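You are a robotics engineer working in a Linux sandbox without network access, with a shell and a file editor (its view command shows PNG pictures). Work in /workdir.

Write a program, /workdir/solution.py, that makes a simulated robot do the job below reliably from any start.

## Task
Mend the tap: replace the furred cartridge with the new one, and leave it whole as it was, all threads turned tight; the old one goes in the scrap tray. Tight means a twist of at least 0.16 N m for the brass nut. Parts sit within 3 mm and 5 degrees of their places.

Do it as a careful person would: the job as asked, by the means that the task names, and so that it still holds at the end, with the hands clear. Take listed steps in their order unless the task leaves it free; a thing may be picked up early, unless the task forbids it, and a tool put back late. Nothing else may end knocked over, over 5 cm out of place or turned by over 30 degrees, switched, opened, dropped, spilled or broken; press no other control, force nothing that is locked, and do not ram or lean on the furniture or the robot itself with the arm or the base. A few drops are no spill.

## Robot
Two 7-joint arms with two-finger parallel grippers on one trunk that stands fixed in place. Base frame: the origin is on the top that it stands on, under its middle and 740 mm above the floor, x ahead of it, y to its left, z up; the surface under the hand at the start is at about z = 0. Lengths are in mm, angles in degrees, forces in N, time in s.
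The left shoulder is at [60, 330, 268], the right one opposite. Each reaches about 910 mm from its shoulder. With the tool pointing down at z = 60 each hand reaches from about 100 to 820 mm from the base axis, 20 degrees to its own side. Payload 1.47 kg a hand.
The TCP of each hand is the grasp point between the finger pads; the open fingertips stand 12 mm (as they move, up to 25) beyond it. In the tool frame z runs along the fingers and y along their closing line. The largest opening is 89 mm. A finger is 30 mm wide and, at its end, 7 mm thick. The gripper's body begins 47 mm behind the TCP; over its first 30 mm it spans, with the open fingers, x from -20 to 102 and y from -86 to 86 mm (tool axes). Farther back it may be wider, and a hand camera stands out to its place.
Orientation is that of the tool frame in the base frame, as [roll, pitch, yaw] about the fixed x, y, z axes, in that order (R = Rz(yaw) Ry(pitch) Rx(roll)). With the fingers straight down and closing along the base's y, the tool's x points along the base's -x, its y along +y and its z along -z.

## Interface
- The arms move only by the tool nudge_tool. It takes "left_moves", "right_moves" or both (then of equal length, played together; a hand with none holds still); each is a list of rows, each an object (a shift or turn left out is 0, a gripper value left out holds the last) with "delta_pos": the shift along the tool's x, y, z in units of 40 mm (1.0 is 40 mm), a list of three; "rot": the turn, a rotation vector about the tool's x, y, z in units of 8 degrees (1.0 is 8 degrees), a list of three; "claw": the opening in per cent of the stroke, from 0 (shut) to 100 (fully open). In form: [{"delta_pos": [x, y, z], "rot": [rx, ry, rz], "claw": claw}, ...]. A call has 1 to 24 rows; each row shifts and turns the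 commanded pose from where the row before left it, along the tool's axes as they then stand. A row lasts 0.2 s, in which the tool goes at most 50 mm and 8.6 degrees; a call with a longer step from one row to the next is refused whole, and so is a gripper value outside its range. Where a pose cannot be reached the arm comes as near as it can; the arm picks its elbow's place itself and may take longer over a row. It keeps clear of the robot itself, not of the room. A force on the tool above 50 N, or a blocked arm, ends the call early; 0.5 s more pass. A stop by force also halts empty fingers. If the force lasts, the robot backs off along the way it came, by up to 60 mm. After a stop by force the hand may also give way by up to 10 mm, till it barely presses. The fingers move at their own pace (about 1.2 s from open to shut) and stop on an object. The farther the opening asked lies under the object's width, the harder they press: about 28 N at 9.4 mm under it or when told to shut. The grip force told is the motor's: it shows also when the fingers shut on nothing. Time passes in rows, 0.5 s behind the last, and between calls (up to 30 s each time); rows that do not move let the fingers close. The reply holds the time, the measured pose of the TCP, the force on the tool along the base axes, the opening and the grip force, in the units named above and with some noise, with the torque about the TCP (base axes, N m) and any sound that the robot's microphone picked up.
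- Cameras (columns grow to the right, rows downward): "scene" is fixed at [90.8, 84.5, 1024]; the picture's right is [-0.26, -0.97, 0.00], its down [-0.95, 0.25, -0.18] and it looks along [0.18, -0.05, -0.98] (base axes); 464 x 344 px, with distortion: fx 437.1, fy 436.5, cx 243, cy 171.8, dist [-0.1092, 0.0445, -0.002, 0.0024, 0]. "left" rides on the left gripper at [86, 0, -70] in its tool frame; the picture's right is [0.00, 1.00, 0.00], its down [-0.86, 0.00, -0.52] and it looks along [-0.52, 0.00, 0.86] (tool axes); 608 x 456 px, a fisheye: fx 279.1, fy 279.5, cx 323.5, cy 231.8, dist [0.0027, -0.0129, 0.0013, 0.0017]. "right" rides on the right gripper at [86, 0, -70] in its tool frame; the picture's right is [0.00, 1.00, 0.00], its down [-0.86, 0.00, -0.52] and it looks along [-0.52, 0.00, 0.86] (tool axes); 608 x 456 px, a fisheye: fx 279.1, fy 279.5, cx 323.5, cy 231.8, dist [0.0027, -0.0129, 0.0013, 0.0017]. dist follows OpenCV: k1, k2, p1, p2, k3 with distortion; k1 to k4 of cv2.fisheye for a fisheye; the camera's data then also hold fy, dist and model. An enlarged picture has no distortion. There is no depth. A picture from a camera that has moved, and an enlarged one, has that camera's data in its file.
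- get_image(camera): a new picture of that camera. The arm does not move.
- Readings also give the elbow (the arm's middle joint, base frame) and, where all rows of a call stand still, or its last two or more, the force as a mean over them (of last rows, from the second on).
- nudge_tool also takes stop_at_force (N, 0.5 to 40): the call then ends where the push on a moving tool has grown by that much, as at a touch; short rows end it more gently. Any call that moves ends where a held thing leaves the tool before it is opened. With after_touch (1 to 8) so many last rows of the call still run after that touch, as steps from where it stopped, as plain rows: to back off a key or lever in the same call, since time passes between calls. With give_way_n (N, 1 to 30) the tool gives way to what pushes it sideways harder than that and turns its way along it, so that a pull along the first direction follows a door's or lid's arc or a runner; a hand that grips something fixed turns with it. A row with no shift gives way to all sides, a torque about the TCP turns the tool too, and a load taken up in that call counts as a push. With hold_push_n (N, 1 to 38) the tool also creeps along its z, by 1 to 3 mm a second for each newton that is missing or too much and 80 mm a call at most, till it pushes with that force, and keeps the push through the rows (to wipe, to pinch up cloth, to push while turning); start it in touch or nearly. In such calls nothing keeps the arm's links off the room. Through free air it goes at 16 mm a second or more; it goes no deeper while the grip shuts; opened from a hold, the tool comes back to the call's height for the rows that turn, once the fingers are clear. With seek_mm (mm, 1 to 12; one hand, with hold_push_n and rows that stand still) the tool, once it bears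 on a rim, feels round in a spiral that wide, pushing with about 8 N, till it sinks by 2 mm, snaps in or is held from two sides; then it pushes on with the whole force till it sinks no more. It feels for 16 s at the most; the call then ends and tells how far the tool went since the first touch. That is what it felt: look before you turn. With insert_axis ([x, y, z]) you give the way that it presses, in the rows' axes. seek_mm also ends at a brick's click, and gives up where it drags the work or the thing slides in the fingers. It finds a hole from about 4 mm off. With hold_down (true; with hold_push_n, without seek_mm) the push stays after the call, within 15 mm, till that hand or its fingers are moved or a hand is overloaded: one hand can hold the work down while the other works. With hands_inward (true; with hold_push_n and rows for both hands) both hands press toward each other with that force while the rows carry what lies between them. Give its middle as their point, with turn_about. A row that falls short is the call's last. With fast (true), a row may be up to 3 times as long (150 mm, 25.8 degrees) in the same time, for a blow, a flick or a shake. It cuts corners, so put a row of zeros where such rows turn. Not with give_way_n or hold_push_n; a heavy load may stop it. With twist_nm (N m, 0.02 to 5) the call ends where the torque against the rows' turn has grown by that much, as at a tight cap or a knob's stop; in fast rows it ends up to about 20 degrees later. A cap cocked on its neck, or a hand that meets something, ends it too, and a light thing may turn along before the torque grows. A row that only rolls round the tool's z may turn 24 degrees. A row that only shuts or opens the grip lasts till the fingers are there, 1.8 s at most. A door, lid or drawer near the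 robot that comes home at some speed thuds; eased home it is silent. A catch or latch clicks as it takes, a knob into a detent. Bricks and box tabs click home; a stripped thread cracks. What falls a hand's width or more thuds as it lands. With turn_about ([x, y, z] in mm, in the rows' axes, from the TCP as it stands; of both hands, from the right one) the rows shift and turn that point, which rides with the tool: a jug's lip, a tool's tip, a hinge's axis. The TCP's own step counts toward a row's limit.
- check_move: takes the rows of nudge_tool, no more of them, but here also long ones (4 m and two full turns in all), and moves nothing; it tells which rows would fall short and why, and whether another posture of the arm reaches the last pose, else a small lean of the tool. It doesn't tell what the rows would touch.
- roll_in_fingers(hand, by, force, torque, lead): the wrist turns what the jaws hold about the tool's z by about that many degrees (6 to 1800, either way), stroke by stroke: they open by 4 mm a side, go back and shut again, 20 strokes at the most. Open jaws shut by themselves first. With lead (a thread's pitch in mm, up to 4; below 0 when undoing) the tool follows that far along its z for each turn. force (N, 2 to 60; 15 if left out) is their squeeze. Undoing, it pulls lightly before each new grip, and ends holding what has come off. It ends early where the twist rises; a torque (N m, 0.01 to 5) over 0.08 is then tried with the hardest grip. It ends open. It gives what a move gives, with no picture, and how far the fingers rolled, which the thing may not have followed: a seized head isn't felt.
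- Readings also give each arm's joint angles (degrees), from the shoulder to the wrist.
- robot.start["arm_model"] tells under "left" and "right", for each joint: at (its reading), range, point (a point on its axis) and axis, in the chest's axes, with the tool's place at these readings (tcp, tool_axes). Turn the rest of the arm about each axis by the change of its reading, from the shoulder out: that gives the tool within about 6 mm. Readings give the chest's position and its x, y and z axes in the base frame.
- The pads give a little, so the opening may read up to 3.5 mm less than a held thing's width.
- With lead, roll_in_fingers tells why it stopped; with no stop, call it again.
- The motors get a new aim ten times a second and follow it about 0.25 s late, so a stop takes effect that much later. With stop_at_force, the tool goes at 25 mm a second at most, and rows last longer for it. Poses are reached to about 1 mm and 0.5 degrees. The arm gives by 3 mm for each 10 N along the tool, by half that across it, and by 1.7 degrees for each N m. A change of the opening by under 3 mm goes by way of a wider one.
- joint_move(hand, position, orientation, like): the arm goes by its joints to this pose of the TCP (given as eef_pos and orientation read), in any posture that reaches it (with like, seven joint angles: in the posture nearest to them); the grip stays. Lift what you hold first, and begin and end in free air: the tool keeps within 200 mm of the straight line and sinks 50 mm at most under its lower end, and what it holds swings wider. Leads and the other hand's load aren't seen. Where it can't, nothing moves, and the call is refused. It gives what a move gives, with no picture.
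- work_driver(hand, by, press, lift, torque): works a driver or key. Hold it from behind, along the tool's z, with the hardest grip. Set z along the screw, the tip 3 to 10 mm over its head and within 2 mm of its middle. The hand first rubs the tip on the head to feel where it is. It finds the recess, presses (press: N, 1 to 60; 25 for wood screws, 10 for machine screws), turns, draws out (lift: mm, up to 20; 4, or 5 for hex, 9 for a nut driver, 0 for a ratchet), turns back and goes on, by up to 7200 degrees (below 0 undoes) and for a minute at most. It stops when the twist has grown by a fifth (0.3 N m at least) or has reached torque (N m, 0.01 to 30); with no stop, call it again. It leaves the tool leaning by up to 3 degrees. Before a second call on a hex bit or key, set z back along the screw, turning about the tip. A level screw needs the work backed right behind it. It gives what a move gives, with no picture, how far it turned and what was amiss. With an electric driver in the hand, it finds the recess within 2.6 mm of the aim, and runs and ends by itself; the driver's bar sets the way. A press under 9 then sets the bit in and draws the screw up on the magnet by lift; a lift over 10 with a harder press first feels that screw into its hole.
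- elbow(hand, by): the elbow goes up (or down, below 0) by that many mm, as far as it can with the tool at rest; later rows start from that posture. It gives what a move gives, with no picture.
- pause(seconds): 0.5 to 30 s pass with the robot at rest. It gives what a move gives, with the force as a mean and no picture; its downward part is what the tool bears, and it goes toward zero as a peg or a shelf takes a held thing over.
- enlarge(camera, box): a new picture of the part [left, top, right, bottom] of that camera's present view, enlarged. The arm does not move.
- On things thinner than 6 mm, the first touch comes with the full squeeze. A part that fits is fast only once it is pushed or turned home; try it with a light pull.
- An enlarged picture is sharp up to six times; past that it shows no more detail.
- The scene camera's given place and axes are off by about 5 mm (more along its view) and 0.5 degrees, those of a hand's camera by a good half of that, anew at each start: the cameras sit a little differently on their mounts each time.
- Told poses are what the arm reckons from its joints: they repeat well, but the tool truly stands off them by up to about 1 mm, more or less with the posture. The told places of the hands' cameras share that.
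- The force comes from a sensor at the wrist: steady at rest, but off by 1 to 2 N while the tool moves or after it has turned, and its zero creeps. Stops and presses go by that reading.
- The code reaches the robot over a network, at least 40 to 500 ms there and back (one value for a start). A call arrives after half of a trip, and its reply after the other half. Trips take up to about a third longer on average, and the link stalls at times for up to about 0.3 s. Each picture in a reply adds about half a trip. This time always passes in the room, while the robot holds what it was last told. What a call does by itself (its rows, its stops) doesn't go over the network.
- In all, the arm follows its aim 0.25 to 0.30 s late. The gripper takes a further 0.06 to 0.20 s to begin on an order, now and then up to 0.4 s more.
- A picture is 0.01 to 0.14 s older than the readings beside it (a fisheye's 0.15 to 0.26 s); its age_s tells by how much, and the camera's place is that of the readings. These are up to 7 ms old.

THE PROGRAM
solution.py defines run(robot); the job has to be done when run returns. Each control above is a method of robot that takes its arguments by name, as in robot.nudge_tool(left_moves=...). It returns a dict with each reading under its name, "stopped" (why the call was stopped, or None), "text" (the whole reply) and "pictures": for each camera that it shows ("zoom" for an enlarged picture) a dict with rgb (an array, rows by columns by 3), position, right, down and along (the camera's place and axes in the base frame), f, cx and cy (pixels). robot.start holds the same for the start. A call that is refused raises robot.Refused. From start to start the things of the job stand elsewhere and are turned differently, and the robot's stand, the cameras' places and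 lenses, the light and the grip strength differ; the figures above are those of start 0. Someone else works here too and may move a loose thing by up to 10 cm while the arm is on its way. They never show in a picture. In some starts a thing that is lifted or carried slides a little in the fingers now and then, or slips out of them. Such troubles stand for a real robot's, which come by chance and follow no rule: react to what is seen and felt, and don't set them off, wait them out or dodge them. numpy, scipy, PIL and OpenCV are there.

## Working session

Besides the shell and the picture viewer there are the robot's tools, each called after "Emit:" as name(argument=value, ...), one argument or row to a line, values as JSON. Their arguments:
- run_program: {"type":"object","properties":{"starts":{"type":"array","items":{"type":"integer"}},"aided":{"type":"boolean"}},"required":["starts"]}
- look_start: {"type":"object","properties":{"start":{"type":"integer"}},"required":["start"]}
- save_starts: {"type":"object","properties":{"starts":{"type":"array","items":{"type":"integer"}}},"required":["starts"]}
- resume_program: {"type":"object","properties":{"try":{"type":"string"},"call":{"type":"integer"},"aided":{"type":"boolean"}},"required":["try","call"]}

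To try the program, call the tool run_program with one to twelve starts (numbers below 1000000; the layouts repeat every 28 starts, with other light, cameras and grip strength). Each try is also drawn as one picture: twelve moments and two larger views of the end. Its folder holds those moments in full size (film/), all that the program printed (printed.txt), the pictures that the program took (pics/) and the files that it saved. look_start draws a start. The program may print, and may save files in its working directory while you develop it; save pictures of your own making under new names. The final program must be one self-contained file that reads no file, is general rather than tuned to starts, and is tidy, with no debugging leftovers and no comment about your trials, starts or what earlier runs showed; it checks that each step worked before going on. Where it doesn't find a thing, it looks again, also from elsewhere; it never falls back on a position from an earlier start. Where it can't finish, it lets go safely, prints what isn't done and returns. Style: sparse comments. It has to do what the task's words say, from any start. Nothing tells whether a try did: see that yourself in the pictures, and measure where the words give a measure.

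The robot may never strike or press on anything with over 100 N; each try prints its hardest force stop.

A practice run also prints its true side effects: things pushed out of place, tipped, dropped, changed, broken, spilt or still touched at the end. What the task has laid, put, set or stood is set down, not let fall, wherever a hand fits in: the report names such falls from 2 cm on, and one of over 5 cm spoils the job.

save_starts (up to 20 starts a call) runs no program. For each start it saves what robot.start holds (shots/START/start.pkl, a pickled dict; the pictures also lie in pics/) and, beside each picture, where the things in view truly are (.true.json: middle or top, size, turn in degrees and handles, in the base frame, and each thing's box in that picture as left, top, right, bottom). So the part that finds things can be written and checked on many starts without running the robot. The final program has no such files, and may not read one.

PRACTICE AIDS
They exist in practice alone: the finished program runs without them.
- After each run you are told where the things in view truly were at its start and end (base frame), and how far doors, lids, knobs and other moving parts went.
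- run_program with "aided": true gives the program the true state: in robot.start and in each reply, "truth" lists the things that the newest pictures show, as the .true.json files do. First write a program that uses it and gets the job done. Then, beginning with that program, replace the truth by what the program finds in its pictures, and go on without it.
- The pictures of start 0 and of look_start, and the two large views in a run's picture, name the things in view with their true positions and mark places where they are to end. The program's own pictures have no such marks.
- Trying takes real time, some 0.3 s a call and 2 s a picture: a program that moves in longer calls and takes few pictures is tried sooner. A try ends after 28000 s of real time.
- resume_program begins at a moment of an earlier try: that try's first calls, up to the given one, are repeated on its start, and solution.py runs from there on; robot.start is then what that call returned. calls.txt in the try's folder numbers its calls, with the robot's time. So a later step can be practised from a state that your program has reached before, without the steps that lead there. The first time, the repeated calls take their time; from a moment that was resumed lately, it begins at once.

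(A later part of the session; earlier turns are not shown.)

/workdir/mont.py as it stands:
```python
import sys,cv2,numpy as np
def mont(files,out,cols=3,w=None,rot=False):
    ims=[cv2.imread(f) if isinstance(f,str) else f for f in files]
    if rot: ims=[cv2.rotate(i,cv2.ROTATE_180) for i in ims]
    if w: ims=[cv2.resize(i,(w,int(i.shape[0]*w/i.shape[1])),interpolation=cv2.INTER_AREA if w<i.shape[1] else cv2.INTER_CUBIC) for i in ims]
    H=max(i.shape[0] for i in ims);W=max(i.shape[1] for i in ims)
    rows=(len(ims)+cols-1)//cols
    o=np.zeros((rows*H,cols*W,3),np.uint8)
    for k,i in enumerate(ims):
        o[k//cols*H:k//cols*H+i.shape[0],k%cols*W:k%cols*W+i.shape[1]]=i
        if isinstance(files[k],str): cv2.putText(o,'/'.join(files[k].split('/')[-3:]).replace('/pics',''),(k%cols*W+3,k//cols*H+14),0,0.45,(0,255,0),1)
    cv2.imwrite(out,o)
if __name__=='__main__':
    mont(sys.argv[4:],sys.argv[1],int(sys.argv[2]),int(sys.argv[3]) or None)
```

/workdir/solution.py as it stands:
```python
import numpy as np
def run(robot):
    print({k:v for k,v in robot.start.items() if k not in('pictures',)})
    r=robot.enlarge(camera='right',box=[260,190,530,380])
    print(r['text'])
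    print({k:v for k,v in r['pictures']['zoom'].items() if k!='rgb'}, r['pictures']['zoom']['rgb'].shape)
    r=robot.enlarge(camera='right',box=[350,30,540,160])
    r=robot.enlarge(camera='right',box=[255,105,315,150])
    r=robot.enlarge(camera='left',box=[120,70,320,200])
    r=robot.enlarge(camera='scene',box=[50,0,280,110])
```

View /workdir/v/a.png

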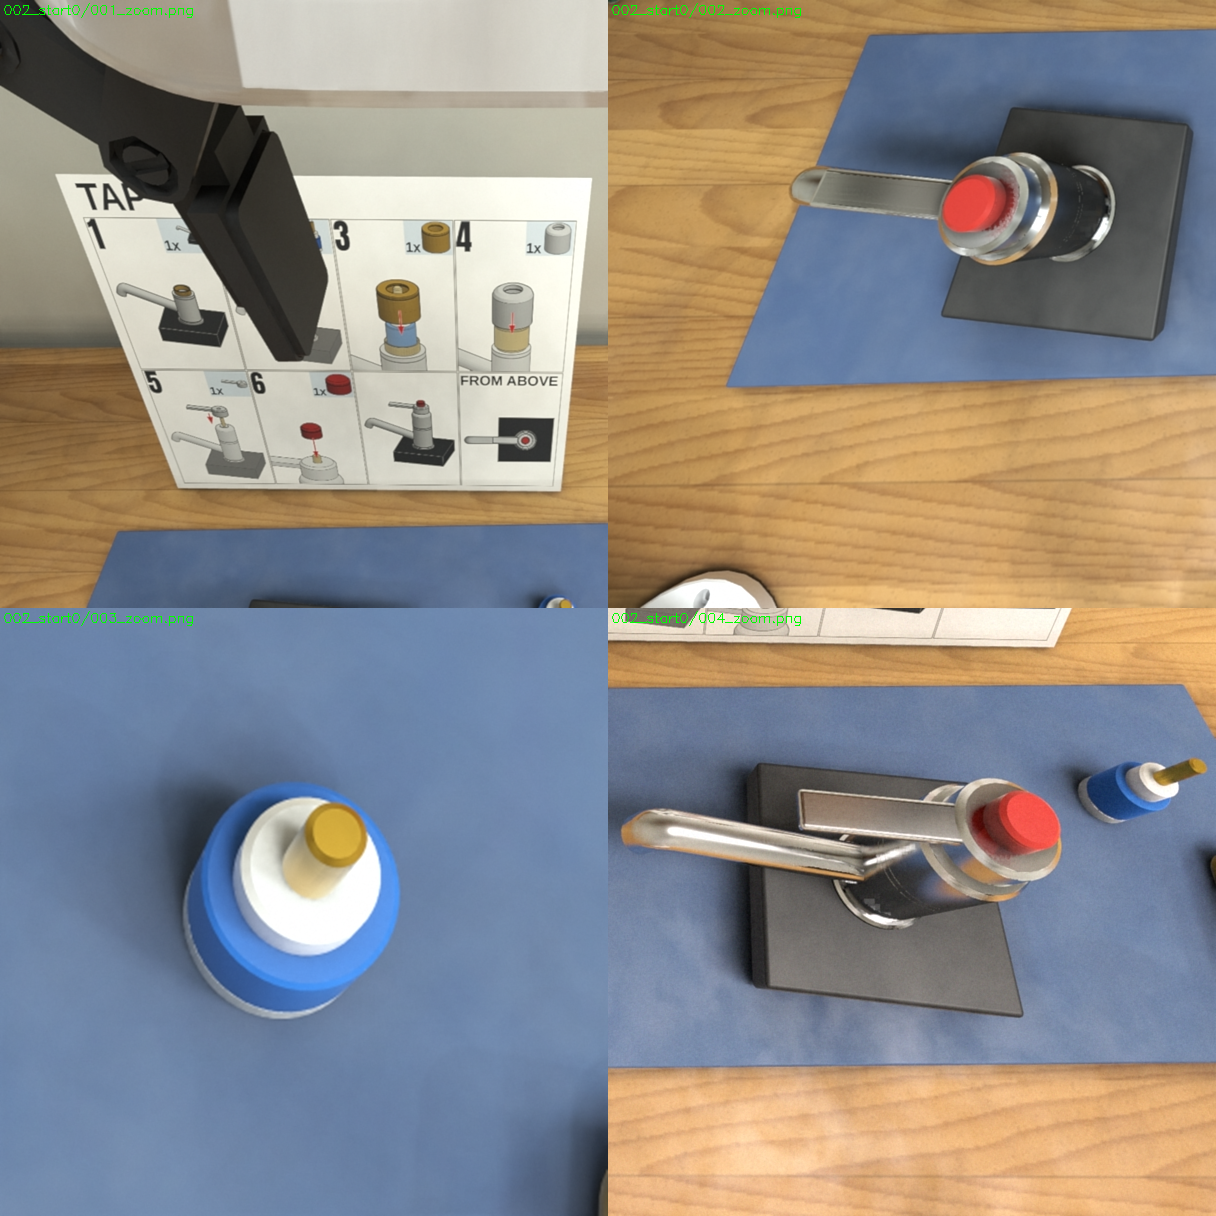

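View /workdir/v/b.png

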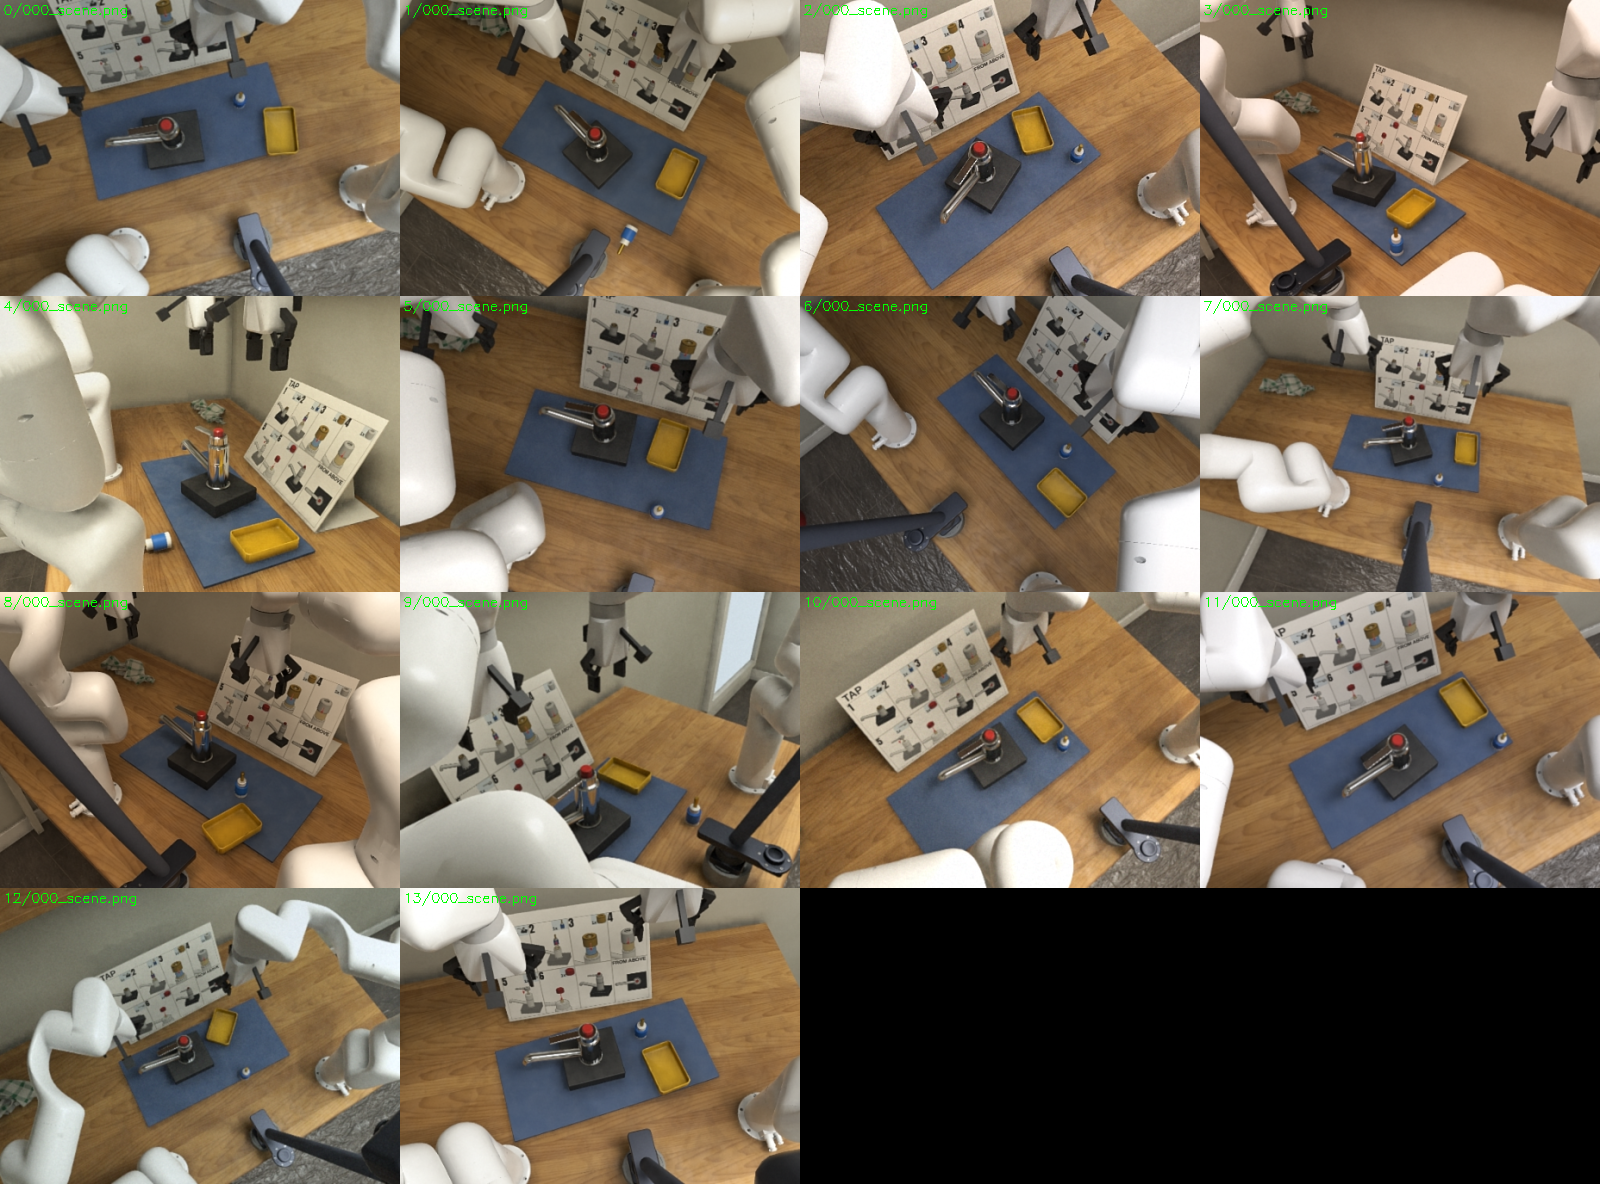

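```bash
cd /workdir; cat > lib.py <<'E'
import numpy as np, cv2, json
from scipy.spatial.transform import Rotation as Rot
np.set_printoptions(precision=2,suppress=True,linewidth=160)
def down(yaw):
    return Rot.from_euler('xyz',[180,0,180+yaw],degrees=True).as_matrix()
def rv(v): return Rot.from_rotvec(np.array(v,float),degrees=True).as_matrix()
class Bot:
    def __init__(s,robot):
        s.r=robot; s.last=robot.start; s.truth={}; s.note(robot.start)
    def note(s,r):
        if 'right_eef_pos' in r: s.last=r
        for t in r.get('truth',[]) or []:
            if 'centre' in t: s.truth[t['name']]=t
        return r
    def call(s,name,show=True,**k):
        r=s.note(getattr(s.r,name)(**k))
        if show:
            h=k.get('hand') or ('left' if 'left_moves' in k else 'right')
            s.show(name,r,h)
        return r
    def show(s,name,r,h):
        if h+'_eef_pos' not in r: print(name,r['text']);return
        extra=[l for l in r['text'].split('\n') if not l.startswith(('left_','right_','chest','clock'))]
        print('%s t=%.1f'%(name,r['clock']),h[0],r[h+'_eef_pos'],r[h+'_orientation'],'F',r[h+'_contact_force'],'M',r[h+'_moment'],'w',r[h+'_width'],'g',r[h+'_grip_force'],'J',r[h+'_joint angles'],r['stopped'] or '',' | '.join(extra), list(r.get('pictures',{})))
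    def pose(s,h):
        return np.array(s.last[h+'_eef_pos'],float),Rot.from_euler('xyz',s.last[h+'_orientation'],degrees=True).as_matrix()
    def rows(s,h,p,R=None,step=40,astep=8,claw=None,start=None):
        p0,R0=start or s.pose(h)
        if R is None: R=R0
        w=Rot.from_matrix(R0.T@R).as_rotvec(degrees=True); d=np.array(p,float)-p0
        n=max(1,int(np.ceil(max(np.linalg.norm(d)/step,np.linalg.norm(w)/astep))))
        out=[];Rc=R0
        for i in range(n):
            row={'delta_pos':(Rc.T@d/n/40).tolist(),'rot':(w/n/8).tolist()}
            if claw is not None: row['claw']=claw
            out.append(row);Rc=Rc@rv(w/n)
        return out
    def go(s,h,p,R=None,step=40,astep=8,claw=None,**k):
        rows=s.rows(h,p,R,step,astep,claw)
        for i in range(0,len(rows),24):
            r=s.call('nudge_tool',**{h+'_moves':rows[i:i+24]},**k)
            if r['stopped']: break
        return r
    def by(s,h,d,**k):
        return s.go(h,s.pose(h)[0]+np.array(d,float),**k)
    def grip(s,h,mm):
        return s.call('nudge_tool',**{h+'_moves':[{'claw':float(np.clip(mm/89*100,0,100))}]})
    def cam(s,h):
        p,R=s.pose(h)
        c=s.cam0[h]
    def zoom(s,h,P,half):
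        pic=s.call('get_image',show=False,camera=h)['pictures'][h]
        u,v=project(pic,np.array([P],float))[0]
        return s.call('enlarge',show=False,camera=h,box=[int(u-half),int(v-half),int(u+half),int(v+half)])['pictures']['zoom']
def project(c,P):
    d=np.asarray(P,float)-np.array(c['position'])
    x,y,z=d@np.array(c['right']),d@np.array(c['down']),d@np.array(c['along'])
    if c.get('model')=='fisheye':
        r=np.hypot(x,y)+1e-12;t=np.arctan2(r,z);k=c['dist']
        td=t*(1+k[0]*t**2+k[1]*t**4+k[2]*t**6+k[3]*t**8)
        x,y=x/r*td,y/r*td
    else:
        x,y=x/z,y/z
        if c.get('dist') is not None:
            k1,k2,p1,p2,k3=c['dist'];r2=x*x+y*y;g=1+k1*r2+k2*r2**2+k3*r2**3
            x,y=x*g+2*p1*x*y+p2*(r2+2*x*x),y*g+p1*(r2+2*y*y)+2*p2*x*y
    return np.stack([c['cx']+c['f']*x,c['cy']+c.get('fy',c['f'])*y],-1)
E
cat > exp.py <<'E'
def run(robot):
    b=Bot(robot);h='right'
    b.go(h,[420,0,330],down(0)@rv([0,0,0]))
    for y in (220,20):
        if y==220: h='left'
        else: h='right'
        b.go(h,[440,y+(0 if h=='right' else 20),330],down(0)@rv([0,20,0]))
        b.zoom(h,[590,y,180],80)
        b.zoom(h,[540,y,60],70)
        b.go(h,[338,315 if h=='left' else -20,390],down(0))
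    h='right'
    c=np.array(b.truth['new cartridge']['centre'])
    b.go(h,[330,-100,280],down(0))
    for yaw in (0,60,-60):
        R=down(yaw)@rv([0,25,0])
        b.go(h,c+[0,0,130]+down(yaw)[:,0]*60,R)
        b.zoom(h,c,55)
E
cat lib.py exp.py > solution.py
```

```text
(no output)
```

Emit:
run_program(
  starts=[0],
  aided=true,
)

```text
start 0: the program ran to its end; ended at 24 s after 23 calls; force stops 0; side effects: none; picture: runs/003_start0/film.png
truly, at the start (base frame, mm): mixer tap middle [321.0, 179.0, 72.0], turned -96.0 degrees; new cartridge middle [377.0, -71.0, 50.0], turned 25.0 degrees; chrome shroud middle [316.0, 131.0, 146.0], turned -96.0 degrees; tap lever middle [319.0, 165.0, 181.0], turned -96.0 degrees; lever cap middle [316.0, 131.0, 198.0], turned -96.0 degrees; scrap tray top [267.0, -156.0, 12.0], turned 79.0 degrees; mixer tap leaflet middle [612.0, 118.0, 133.0], turned -91.0 degrees; blue work board middle [343.0, 94.0, 4.0], turned -89.0 degrees; scrap tray middle [267.0, -156.0, 22.0], turned 79.0 degrees
truly, at the end (base frame, mm): mixer tap middle [321.0, 179.0, 72.0], turned -96.0 degrees; new cartridge middle [377.0, -71.0, 50.0], turned 25.0 degrees; chrome shroud middle [316.0, 131.0, 146.0], turned -96.0 degrees; tap lever middle [319.0, 165.0, 181.0], turned -96.0 degrees; lever cap middle [316.0, 131.0, 198.0], turned -96.0 degrees; scrap tray top [267.0, -156.0, 12.0], turned 79.0 degrees; blue work board middle [343.0, 94.0, 4.0], turned -89.0 degrees; scrap tray middle [267.0, -156.0, 22.0], turned 79.0 degrees; mixer tap leaflet middle [612.0, 118.0, 133.0], turned -91.0 degrees
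nudge_tool t=1.1 r [420.1, 0.0, 330.2] [-180.0, -0.1, -179.9] F [0.1, 0.2, 0.6] M [-0.01, 0.0, 0.0] w 88.8 g 0.0 J [37.6, 1.9, 5.0, 98.0, -0.1, 80.2, -137.5]  right joints allow a turn about the tool's z of: [310.0, -30.0] []
nudge_tool t=2.6 l [440.9, 240.5, 330.2] [-179.9, -19.9, -180.0] F [0.0, 0.2, -0.2] M [-0.01, 0.01, -0.02] w 88.8 g 0.0 J [72.5, -0.3, -61.7, 98.6, 3.6, 101.1, -168.9]  left joints allow a turn about the tool's z of: [0.0, -340.0] []
nudge_tool t=5.8 l [337.3, 314.6, 389.6] [180.0, 0.0, -179.8] F [-0.2, -0.2, -0.3] M [0.01, -0.02, -0.02] w 88.8 g 0.1 J [59.7, -48.1, -30.8, 121.1, -22.9, 101.7, -146.7]  left joints allow a turn about the tool's z of: [90.0, -360.0] []
nudge_tool t=7.3 r [440.7, 19.7, 329.5] [179.7, -19.9, -179.8] F [0.3, 0.1, -0.6] M [-0.01, 0.06, 0.01] w 88.8 g 0.0 J [33.4, 23.0, 4.4, 69.3, 10.8, 103.4, -141.4]  right joints allow a turn about the tool's z of: [330.0, -40.0] []
nudge_tool t=10.4 r [337.0, -18.7, 391.0] [-179.7, -0.2, 179.8] F [-0.3, 0.3, 0.3] M [-0.05, -0.04, 0.0] w 88.8 g 0.0 J [38.5, -10.5, 8.6, 101.2, 1.5, 89.6, -132.8]  right joints allow a turn about the tool's z of: [310.0, -40.0] []
nudge_tool t=12.0 r [330.8, -100.2, 280.1] [179.9, -0.1, 179.9] F [-0.4, 0.5, -0.3] M [-0.07, -0.07, 0.0] w 88.8 g 0.0 J [36.2, -23.9, 3.3, 131.6, 1.6, 72.3, -141.1]  right joints allow a turn about the tool's z of: [360.0, -40.0] []
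nudge_tool t=13.5 r [317.1, -70.8, 180.1] [-179.8, -24.9, -179.8] F [0.1, 0.2, -1.2] M [-0.01, 0.08, 0.01] w 88.8 g 0.1 J [37.0, -0.8, -0.6, 125.3, 14.6, 76.6, -149.9]  right joints allow a turn about the tool's z of: [320.0, -20.0] []
nudge_tool t=18.4 r [347.6, -123.4, 180.0] [179.7, -24.8, -119.9] F [-1.3, 0.5, -4.4] M [-0.29, -0.04, 0.09] w 88.8 g 0.0 J [139.6, -45.8, -82.6, 120.2, -40.4, 98.1, -163.9]  right joints allow a turn about the tool's z of: [360.0, -40.0] []
nudge_tool t=22.9 r [346.9, -18.9, 179.2] [179.9, -24.7, 119.9] F [2.0, -0.6, 2.6] M [-0.07, 0.16, 0.09] w 88.8 g 0.1 J [114.8, -29.6, -74.2, 137.4, -5.9, 46.1, -74.6]  right joints allow a turn about the tool's z of: [270.0, -140.0] []
```

```bash
cd /workdir; ls runs/003_start0/pics/*.png; python3 -c "
from mont import *
import glob
f=sorted(glob.glob('runs/003_start0/pics/*zoom.png'))
mont(f[:4],'v/a.png',2,None,True);mont(f[4:],'v/b.png',3,None,True)"
```

```text
runs/003_start0/pics/000_left.png
runs/003_start0/pics/000_right.png
runs/003_start0/pics/000_scene.png
runs/003_start0/pics/003_left.png
runs/003_start0/pics/004_zoom.png
runs/003_start0/pics/005_left.png
runs/003_start0/pics/006_zoom.png
runs/003_start0/pics/010_right.png
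runs/003_start0/pics/011_zoom.png
runs/003_start0/pics/012_right.png
runs/003_start0/pics/013_zoom.png
runs/003_start0/pics/018_right.png
runs/003_start0/pics/019_zoom.png
runs/003_start0/pics/022_right.png
runs/003_start0/pics/023_zoom.png
runs/003_start0/pics/025_right.png
runs/003_start0/pics/026_zoom.png
```

View /workdir/v/a.png

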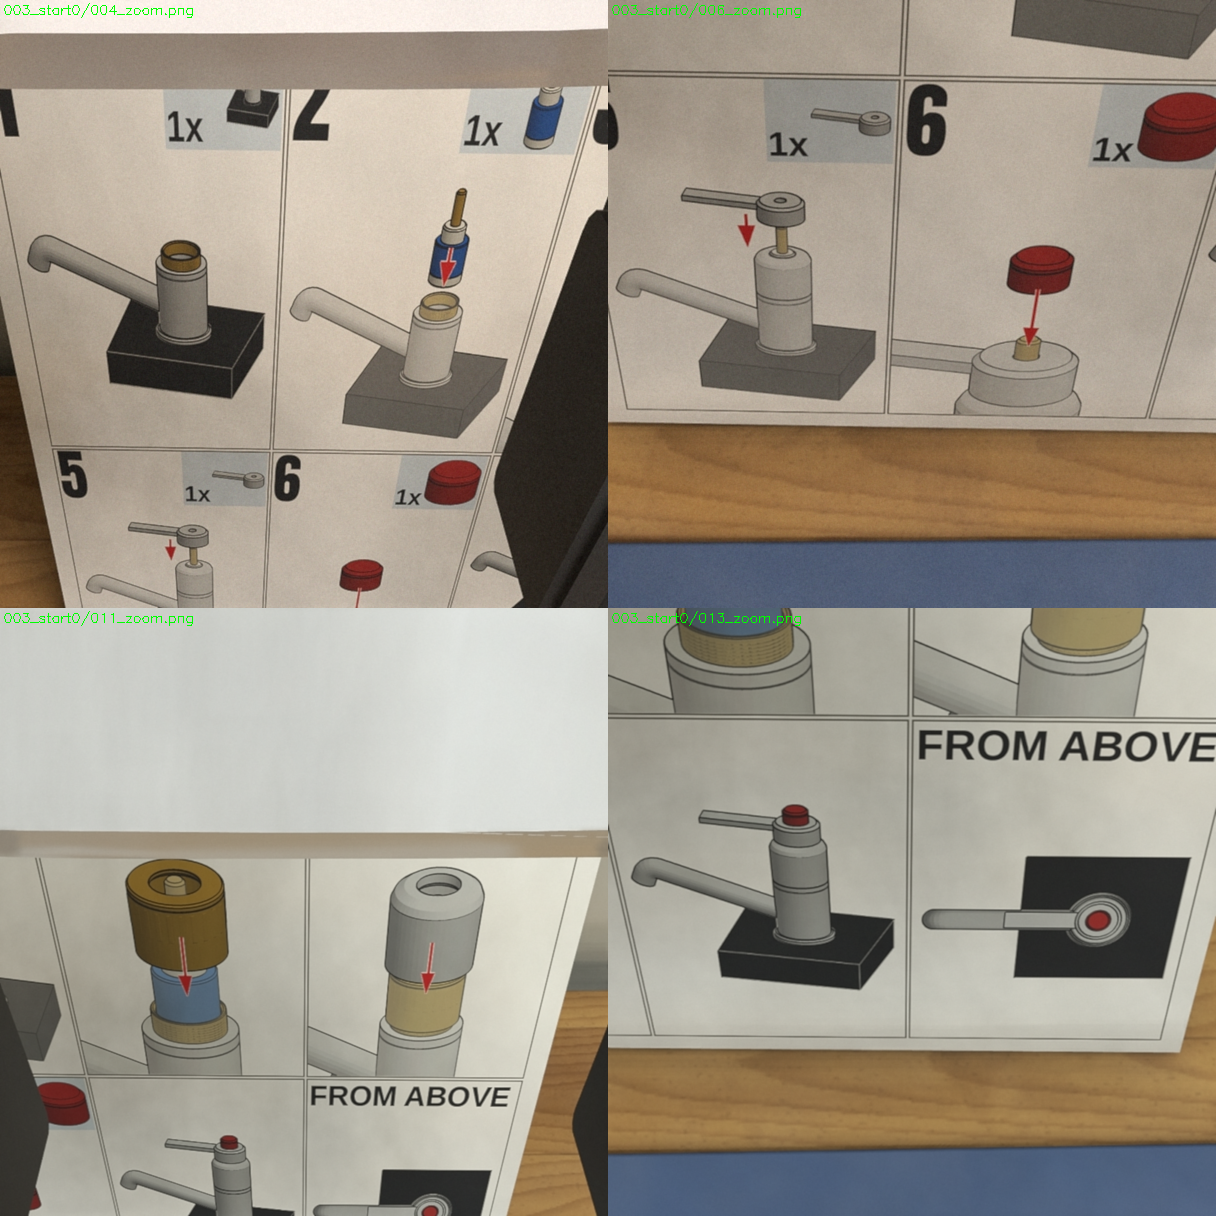

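View /workdir/v/b.png

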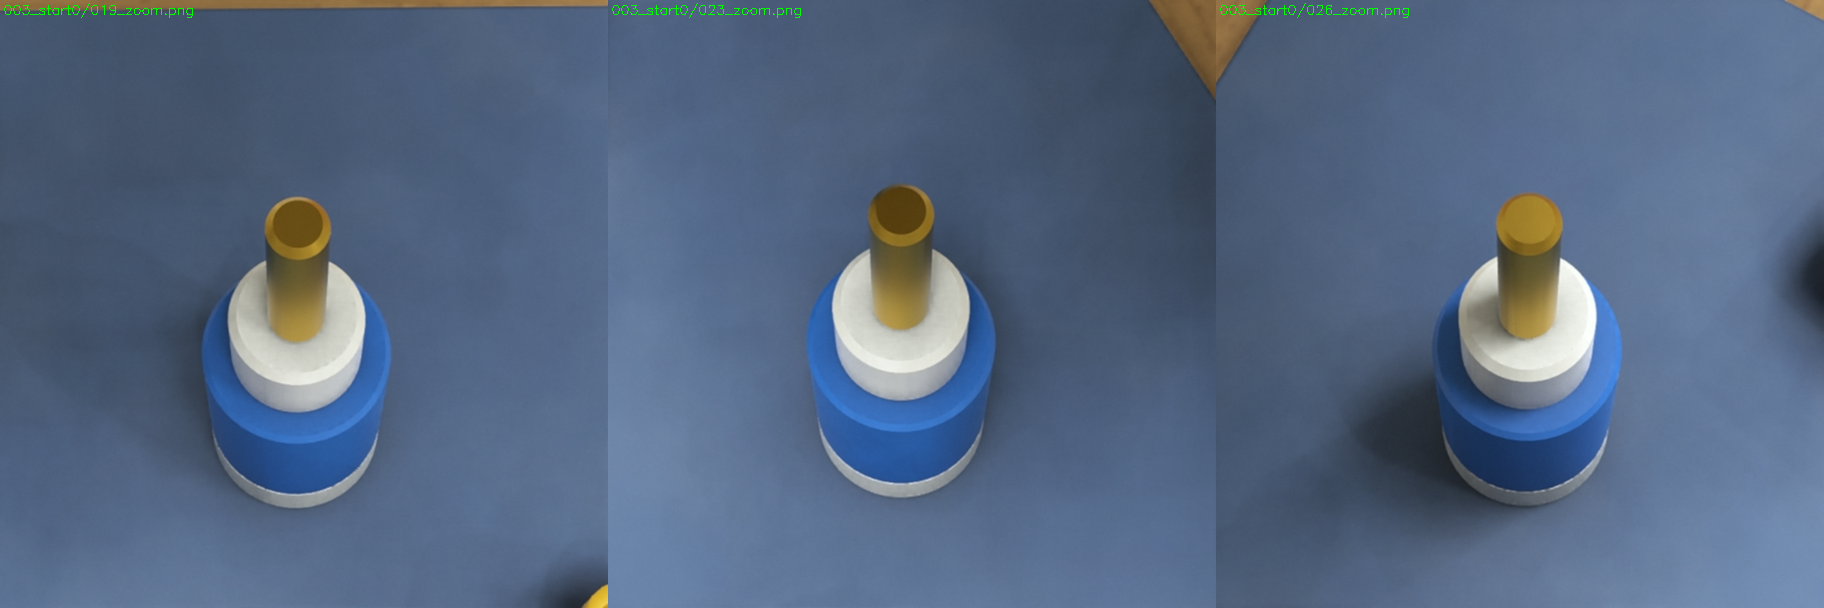

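```bash
cd /workdir; cat > exp.py <<'E'
def run(robot):
    b=Bot(robot);h='right'
    b.go(h,[280,-20,200],down(0))
    b.go(h,[280,-20,45],down(0),step=30)
    for w in (89,70,54,44,35,24,10,0):
        b.grip(h,w)
        b.go(h,[280,-20,38 if w<60 else 34],down(0))
        b.go(h,[280,-20,14],down(0),step=1,stop_at_force=3)
        b.call('pause',hand=None,seconds=0.5) if 0 else b.show('pause',b.note(robot.pause(seconds=0.5)),h)
        b.go(h,[280,-20,45],down(0))
        b.call('get_image',camera=h,show=False)
E
cat lib.py exp.py > solution.py
```

```text
(no output)
```

Emit:
run_program(
  starts=[0],
  aided=true,
)

```text
start 0: the program ran to its end; ended at 62 s after 50 calls; force stops 0; side effects: none; picture: runs/004_start0/film.png
truly, at the start (base frame, mm): mixer tap middle [321.0, 179.0, 72.0], turned -96.0 degrees; new cartridge middle [377.0, -71.0, 50.0], turned 25.0 degrees; chrome shroud middle [316.0, 131.0, 146.0], turned -96.0 degrees; tap lever middle [319.0, 165.0, 181.0], turned -96.0 degrees; lever cap middle [316.0, 131.0, 198.0], turned -96.0 degrees; scrap tray top [267.0, -156.0, 12.0], turned 79.0 degrees; mixer tap leaflet middle [612.0, 118.0, 133.0], turned -91.0 degrees; blue work board middle [343.0, 94.0, 4.0], turned -89.0 degrees; scrap tray middle [267.0, -156.0, 22.0], turned 79.0 degrees
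truly, at the end (base frame, mm): mixer tap middle [321.0, 179.0, 72.0], turned -96.0 degrees; new cartridge middle [377.0, -71.0, 50.0], turned 25.0 degrees; chrome shroud middle [316.0, 131.0, 146.0], turned -96.0 degrees; tap lever middle [319.0, 165.0, 181.0], turned -96.0 degrees; lever cap middle [316.0, 131.0, 198.0], turned -96.0 degrees; scrap tray top [267.0, -156.0, 12.0], turned 79.0 degrees; blue work board middle [343.0, 94.0, 4.0], turned -89.0 degrees; scrap tray middle [267.0, -156.0, 22.0], turned 79.0 degrees; mixer tap leaflet middle [612.0, 118.0, 133.0], turned -91.0 degrees
M [0.04, -0.05, 0.0] w 9.9 g 0.0 J [40.1, 5.8, 14.1, 147.3, -3.2, 27.4, -122.9]  right joints allow a turn about the tool's z of: [300.0, -50.0] []
nudge_tool t=52.7 r [280.8, -20.3, 33.3] [-179.8, -0.1, 179.9] F [0.3, -0.6, 0.3] M [0.04, 0.05, -0.01] w 9.9 g 0.1 J [40.1, 6.6, 14.0, 147.4, -3.7, 26.5, -122.5] stopped in row 7 (right hand): the force on the tool changed by as much as was asked; the commanded pose now lies on the row's line, as far along as the tool got right joints allow a turn about the tool's z of: [300.0, -50.0] | stopped in row 7 (right hand): the force on the tool changed by as much as was asked; the commanded pose now lies on the row's line, as far along as the tool got []
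pause t=53.9 r [280.8, -20.2, 33.3] [-179.8, 0.0, 179.9] F [0.3, -0.3, 0.3] M [0.0, 0.04, -0.01] w 9.9 g 0.1 J [40.1, 6.6, 14.0, 147.4, -3.8, 26.5, -122.5]   []
nudge_tool t=54.9 r [279.1, -20.8, 44.9] [179.9, 0.1, -179.8] F [0.3, -0.2, -0.3] M [0.02, 0.04, 0.0] w 9.9 g 0.1 J [39.8, 4.1, 14.6, 147.9, -2.1, 28.1, -123.9]  right joints allow a turn about the tool's z of: [300.0, -50.0] []
nudge_tool t=56.4 r [279.4, -20.5, 45.1] [179.9, 0.1, -179.8] F [0.4, 0.0, 0.2] M [0.0, 0.07, 0.0] w 0.0 g 22.4 J [39.9, 4.1, 14.5, 147.8, -2.2, 28.1, -123.9]  right joints allow a turn about the tool's z of: [300.0, -50.0] []
nudge_tool t=57.3 r [280.5, -19.4, 38.0] [179.9, 0.1, -179.8] F [0.3, 0.0, -0.4] M [0.0, 0.05, 0.0] w 0.0 g 22.4 J [39.8, 5.6, 14.4, 147.6, -3.0, 26.9, -123.4]  right joints allow a turn about the tool's z of: [300.0, -50.0] []
nudge_tool t=59.6 r [280.5, -19.2, 32.5] [179.9, 0.0, -179.8] F [-0.3, -0.3, 0.9] M [0.0, -0.01, 0.0] w 0.0 g 21.9 J [39.9, 6.7, 14.3, 147.6, -3.7, 25.9, -122.8] stopped in row 8 (right hand): the force on the tool changed by as much as was asked; the commanded pose now lies on the row's line, as far along as the tool got right joints allow a turn about the tool's z of: [300.0, -50.0] | stopped in row 8 (right hand): the force on the tool changed by as much as was asked; the commanded pose now lies on the row's line, as far along as the tool got []
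pause t=60.9 r [280.6, -19.1, 32.6] [179.9, 0.1, -179.8] F [-0.3, 0.0, 0.1] M [-0.02, -0.03, 0.0] w 0.0 g 22.7 J [39.9, 6.7, 14.2, 147.6, -3.7, 25.9, -122.8]   []
nudge_tool t=61.8 r [278.8, -20.8, 44.7] [179.9, 0.1, 179.6] F [-0.2, 0.2, -0.3] M [-0.04, -0.02, -0.01] w 0.0 g 22.6 J [39.7, 4.0, 14.7, 148.0, -2.1, 28.0, -123.4]  right joints allow a turn about the tool's z of: [300.0, -50.0] []
```

```bash
cd /workdir; cut -c1-130 runs/004_start0/printed.txt; python3 mont.py v/a.png 4 400 runs/004_start0/pics/*right.png
```

```text
nudge_tool t=1.9 r [280.0, -20.3, 200.5] [-180.0, 0.0, -179.9] F [-0.4, 0.1, 0.3] M [-0.01, -0.05, 0.0] w 88.8 g 0.0 J [42.7, -15.
nudge_tool t=3.8 r [280.1, -19.4, 44.7] [-180.0, -0.1, -179.9] F [-0.2, 0.2, 0.2] M [-0.02, -0.03, 0.0] w 88.8 g 0.1 J [41.9, 4.4,
nudge_tool t=4.8 r [279.4, -20.1, 44.6] [-180.0, 0.0, -179.9] F [-0.1, 0.1, 0.0] M [-0.02, -0.01, -0.01] w 88.8 g 0.1 J [41.9, 4.3
nudge_tool t=5.7 r [279.9, -19.8, 34.7] [-180.0, 0.0, 179.6] F [0.1, 0.2, 0.2] M [-0.02, 0.01, 0.0] w 88.8 g 0.1 J [41.9, 6.1, 12.
nudge_tool t=9.6 r [280.0, -19.6, 20.2] [180.0, 0.0, -179.9] F [-0.4, 0.2, 1.1] M [-0.03, -0.03, -0.02] w 88.8 g 0.1 J [42.0, 8.9,
pause t=10.8 r [280.0, -19.6, 20.2] [180.0, 0.0, -179.9] F [-0.2, 0.3, 0.9] M [-0.03, -0.04, -0.01] w 88.8 g 0.0 J [42.0, 8.9, 12.
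nudge_tool t=11.8 r [279.6, -20.3, 44.9] [179.9, 0.1, -179.9] F [-0.3, 0.4, 0.0] M [-0.06, -0.04, 0.0] w 88.8 g 0.1 J [41.3, 4.1, 
nudge_tool t=13.4 r [279.8, -19.9, 44.9] [180.0, 0.0, -179.9] F [-0.2, 0.2, 0.0] M [-0.04, -0.04, 0.0] w 70.1 g 0.0 J [41.3, 4.2, 
nudge_tool t=14.4 r [280.0, -20.3, 34.1] [180.0, 0.0, -179.9] F [-0.1, -0.2, -0.1] M [0.02, -0.01, -0.01] w 70.1 g 0.0 J [41.3, 6.
nudge_tool t=16.9 r [280.3, -19.8, 26.8] [180.0, 0.0, -179.9] F [0.2, -0.2, 0.0] M [0.03, 0.02, 0.01] w 70.1 g 0.1 J [41.4, 7.6, 1
pause t=18.2 r [280.3, -19.8, 26.8] [180.0, 0.0, -179.9] F [0.2, 0.0, -0.2] M [0.0, 0.04, 0.01] w 70.1 g 0.1 J [41.4, 7.6, 12.6, 1
nudge_tool t=19.1 r [280.2, -21.3, 44.9] [179.9, 0.1, 179.6] F [-0.2, 0.8, 0.2] M [-0.13, -0.03, 0.0] w 70.1 g 0.0 J [40.9, 4.1, 1
nudge_tool t=21.0 r [280.2, -20.9, 44.9] [180.0, 0.0, 179.6] F [0.2, 0.1, -0.2] M [-0.01, 0.02, 0.01] w 54.1 g 0.0 J [41.0, 4.2, 1
nudge_tool t=22.0 r [279.7, -19.8, 38.0] [-180.0, 0.0, -179.9] F [0.2, -0.4, -0.2] M [0.07, 0.03, 0.01] w 54.1 g 0.0 J [41.0, 5.5,
nudge_tool t=24.7 r [279.9, -19.8, 30.4] [-180.0, 0.0, -179.9] F [0.1, 0.4, 0.1] M [-0.07, 0.0, 0.0] w 54.1 g 0.0 J [41.0, 6.9, 13
pause t=25.9 r [279.9, -19.8, 30.4] [-180.0, 0.0, -179.9] F [-0.1, -0.1, 0.0] M [0.0, -0.02, 0.0] w 54.1 g 0.0 J [41.0, 6.9, 13.1,
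nudge_tool t=26.9 r [280.1, -19.8, 44.8] [179.9, 0.1, -179.9] F [-0.1, 0.0, -0.1] M [-0.01, -0.03, 0.0] w 54.1 g 0.2 J [40.7, 4.2,
nudge_tool t=28.4 r [280.1, -19.7, 44.8] [179.9, 0.0, -179.9] F [0.1, 0.2, 0.1] M [-0.04, 0.01, -0.01] w 44.0 g 0.0 J [40.8, 4.3, 
nudge_tool t=29.3 r [280.3, -20.4, 37.6] [-180.0, 0.0, -179.9] F [-0.4, 0.2, 0.4] M [-0.03, -0.06, 0.0] w 44.0 g 0.0 J [40.7, 5.5,
nudge_tool t=31.6 r [280.2, -20.3, 31.7] [-180.0, 0.0, -179.9] F [-0.1, 0.0, 0.1] M [-0.01, -0.01, -0.01] w 44.0 g 0.0 J [40.7, 6.
pause t=32.9 r [280.3, -20.2, 31.7] [179.9, 0.0, -179.9] F [-0.1, -0.2, 0.0] M [0.02, -0.02, -0.01] w 44.0 g 0.0 J [40.7, 6.6, 13.
nudge_tool t=33.9 r [279.2, -20.2, 44.8] [179.9, 0.1, -179.9] F [-0.3, -0.4, 0.0] M [0.07, -0.04, -0.01] w 44.0 g 0.0 J [40.6, 4.1
nudge_tool t=35.4 r [279.7, -20.1, 44.9] [179.9, 0.0, -179.9] F [-0.3, 0.1, 0.3] M [-0.01, -0.04, 0.0] w 34.7 g 0.1 J [40.5, 4.2, 
nudge_tool t=36.3 r [279.4, -20.4, 37.5] [-179.7, -0.1, 179.8] F [0.0, -0.5, -0.4] M [0.06, 0.01, 0.0] w 34.7 g 0.0 J [40.6, 5.7, 
nudge_tool t=38.6 r [279.7, -20.2, 32.9] [-179.7, -0.1, 179.8] F [0.0, -0.2, 0.6] M [-0.01, 0.0, -0.01] w 34.7 g 0.1 J [40.6, 6.6,
pause t=39.9 r [279.8, -20.1, 32.9] [-179.7, -0.1, 179.8] F [0.1, 0.3, 0.3] M [-0.07, 0.03, -0.01] w 34.7 g 0.0 J [40.6, 6.6, 13.6
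nudge_tool t=40.8 r [279.5, -19.7, 45.0] [179.7, 0.1, 179.8] F [0.1, 0.1, 0.0] M [-0.02, 0.03, -0.01] w 34.7 g 0.1 J [40.3, 4.1, 1
nudge_tool t=42.5 r [279.6, -19.7, 44.8] [179.8, 0.0, 179.8] F [0.0, 0.1, -0.1] M [-0.03, 0.01, -0.01] w 24.0 g 0.2 J [40.3, 4.2, 
nudge_tool t=43.5 r [280.5, -20.1, 38.0] [179.8, 0.0, -179.7] F [-0.1, 0.5, 0.1] M [-0.07, -0.01, 0.0] w 24.0 g 0.0 J [40.2, 5.5, 
nudge_tool t=45.6 r [280.7, -20.1, 33.3] [-179.8, -0.1, -179.7] F [0.0, -0.2, 0.5] M [0.02, -0.01, 0.0] w 24.0 g 0.1 J [40.3, 6.6,
pause t=46.8 r [280.7, -20.1, 33.3] [-179.8, -0.1, -179.7] F [0.0, -0.6, 0.3] M [0.08, -0.01, 0.0] w 24.0 g 0.1 J [40.3, 6.6, 13.8
nudge_tool t=47.8 r [279.3, -20.1, 45.0] [179.8, 0.1, 179.8] F [0.2, 0.1, 0.0] M [-0.02, 0.03, 0.0] w 24.0 g 0.1 J [40.1, 4.1, 14.
nudge_tool t=49.6 r [279.4, -19.9, 44.9] [179.8, 0.0, 179.8] F [0.1, 0.2, -0.2] M [-0.04, 0.01, 0.0] w 9.9 g 0.1 J [40.1, 4.2, 14.
nudge_tool t=50.5 r [280.5, -20.0, 37.7] [-179.7, -0.1, 179.9] F [-0.4, -0.3, -0.1] M [0.04, -0.05, 0.0] w 9.9 g 0.0 J [40.1, 5.8,
nudge_tool t=52.7 r [280.8, -20.3, 33.3] [-179.8, -0.1, 179.9] F [0.3, -0.6, 0.3] M [0.04, 0.05, -0.01] w 9.9 g 0.1 J [40.1, 6.6, 
pause t=53.9 r [280.8, -20.2, 33.3] [-179.8, 0.0, 179.9] F [0.3, -0.3, 0.3] M [0.0, 0.04, -0.01] w 9.9 g 0.1 J [40.1, 6.6, 14.0, 1
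nudge_tool t=54.9 r [279.1, -20.8, 44.9] [179.9, 0.1, -179.8] F [0.3, -0.2, -0.3] M [0.02, 0.04, 0.0] w 9.9 g 0.1 J [39.8, 4.1, 14
nudge_tool t=56.4 r [279.4, -20.5, 45.1] [179.9, 0.1, -179.8] F [0.4, 0.0, 0.2] M [0.0, 0.07, 0.0] w 0.0 g 22.4 J [39.9, 4.1, 14.5
nudge_tool t=57.3 r [280.5, -19.4, 38.0] [179.9, 0.1, -179.8] F [0.3, 0.0, -0.4] M [0.0, 0.05, 0.0] w 0.0 g 22.4 J [39.8, 5.6, 14.
nudge_tool t=59.6 r [280.5, -19.2, 32.5] [179.9, 0.0, -179.8] F [-0.3, -0.3, 0.9] M [0.0, -0.01, 0.0] w 0.0 g 21.9 J [39.9, 6.7, 1
pause t=60.9 r [280.6, -19.1, 32.6] [179.9, 0.1, -179.8] F [-0.3, 0.0, 0.1] M [-0.02, -0.03, 0.0] w 0.0 g 22.7 J [39.9, 6.7, 14.2,
nudge_tool t=61.8 r [278.8, -20.8, 44.7] [179.9, 0.1, 179.6] F [-0.2, 0.2, -0.3] M [-0.04, -0.02, -0.01] w 0.0 g 22.6 J [39.7, 4.0
```

View /workdir/v/a.png

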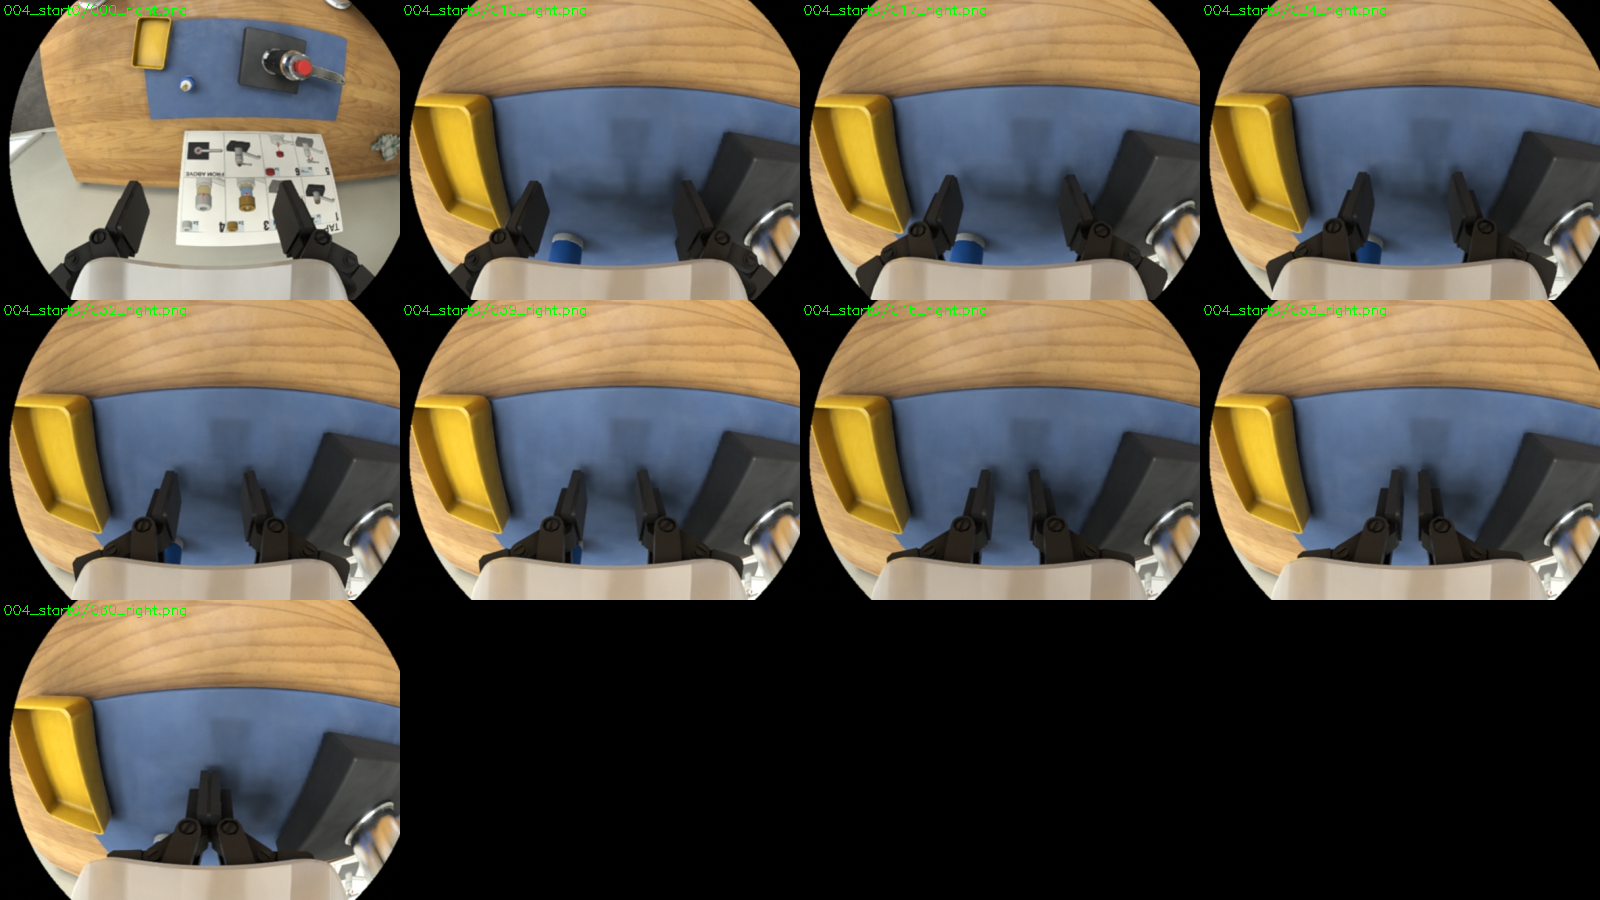

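```bash
cd /workdir; cat > exp.py <<'E'
def run(robot):
    b=Bot(robot);h='right'
    cmd=b.pose(h)
    def go(p,R=None,**k):
        nonlocal cmd
        R=cmd[1] if R is None else R
        rows=b.rows(h,p,R,start=cmd,**k)
        for i in range(0,len(rows),24): r=b.call('nudge_tool',show=False,right_moves=rows[i:i+24])
        cmd=(np.array(p,float),R)
        q,Q=b.pose(h)
        print(p,'err',q-p,Rot.from_matrix(Q@R.T).as_rotvec(degrees=True),r['right_joint angles'],r['clock'])
    def pause():
        b.note(robot.pause(seconds=0.5));q,Q=b.pose(h)
        print('   pause err',q-cmd[0],Rot.from_matrix(Q@cmd[1].T).as_rotvec(degrees=True))
    for p,y in [([316,131,300],-6),([316,131,260],-6),([316,131,250],-6),([316,131,260],-6),([316.5,131,260],-6),([317,131,260],-6),([317,131.5,260],-6),([317,132,260],-6),([316,131,260],-6),([316,131,260],-50),([316,131,260],-96),([316,131,260],-186),([316,131,260],-96),([280,-20,300],-96),([280,-20,100],-96),([280,-20,300],-6),([316,131,300],-6),([316,131,260],-6)]:
        go(p,down(y));pause()
E
cat lib.py exp.py > solution.py
```

```text
(no output)
```

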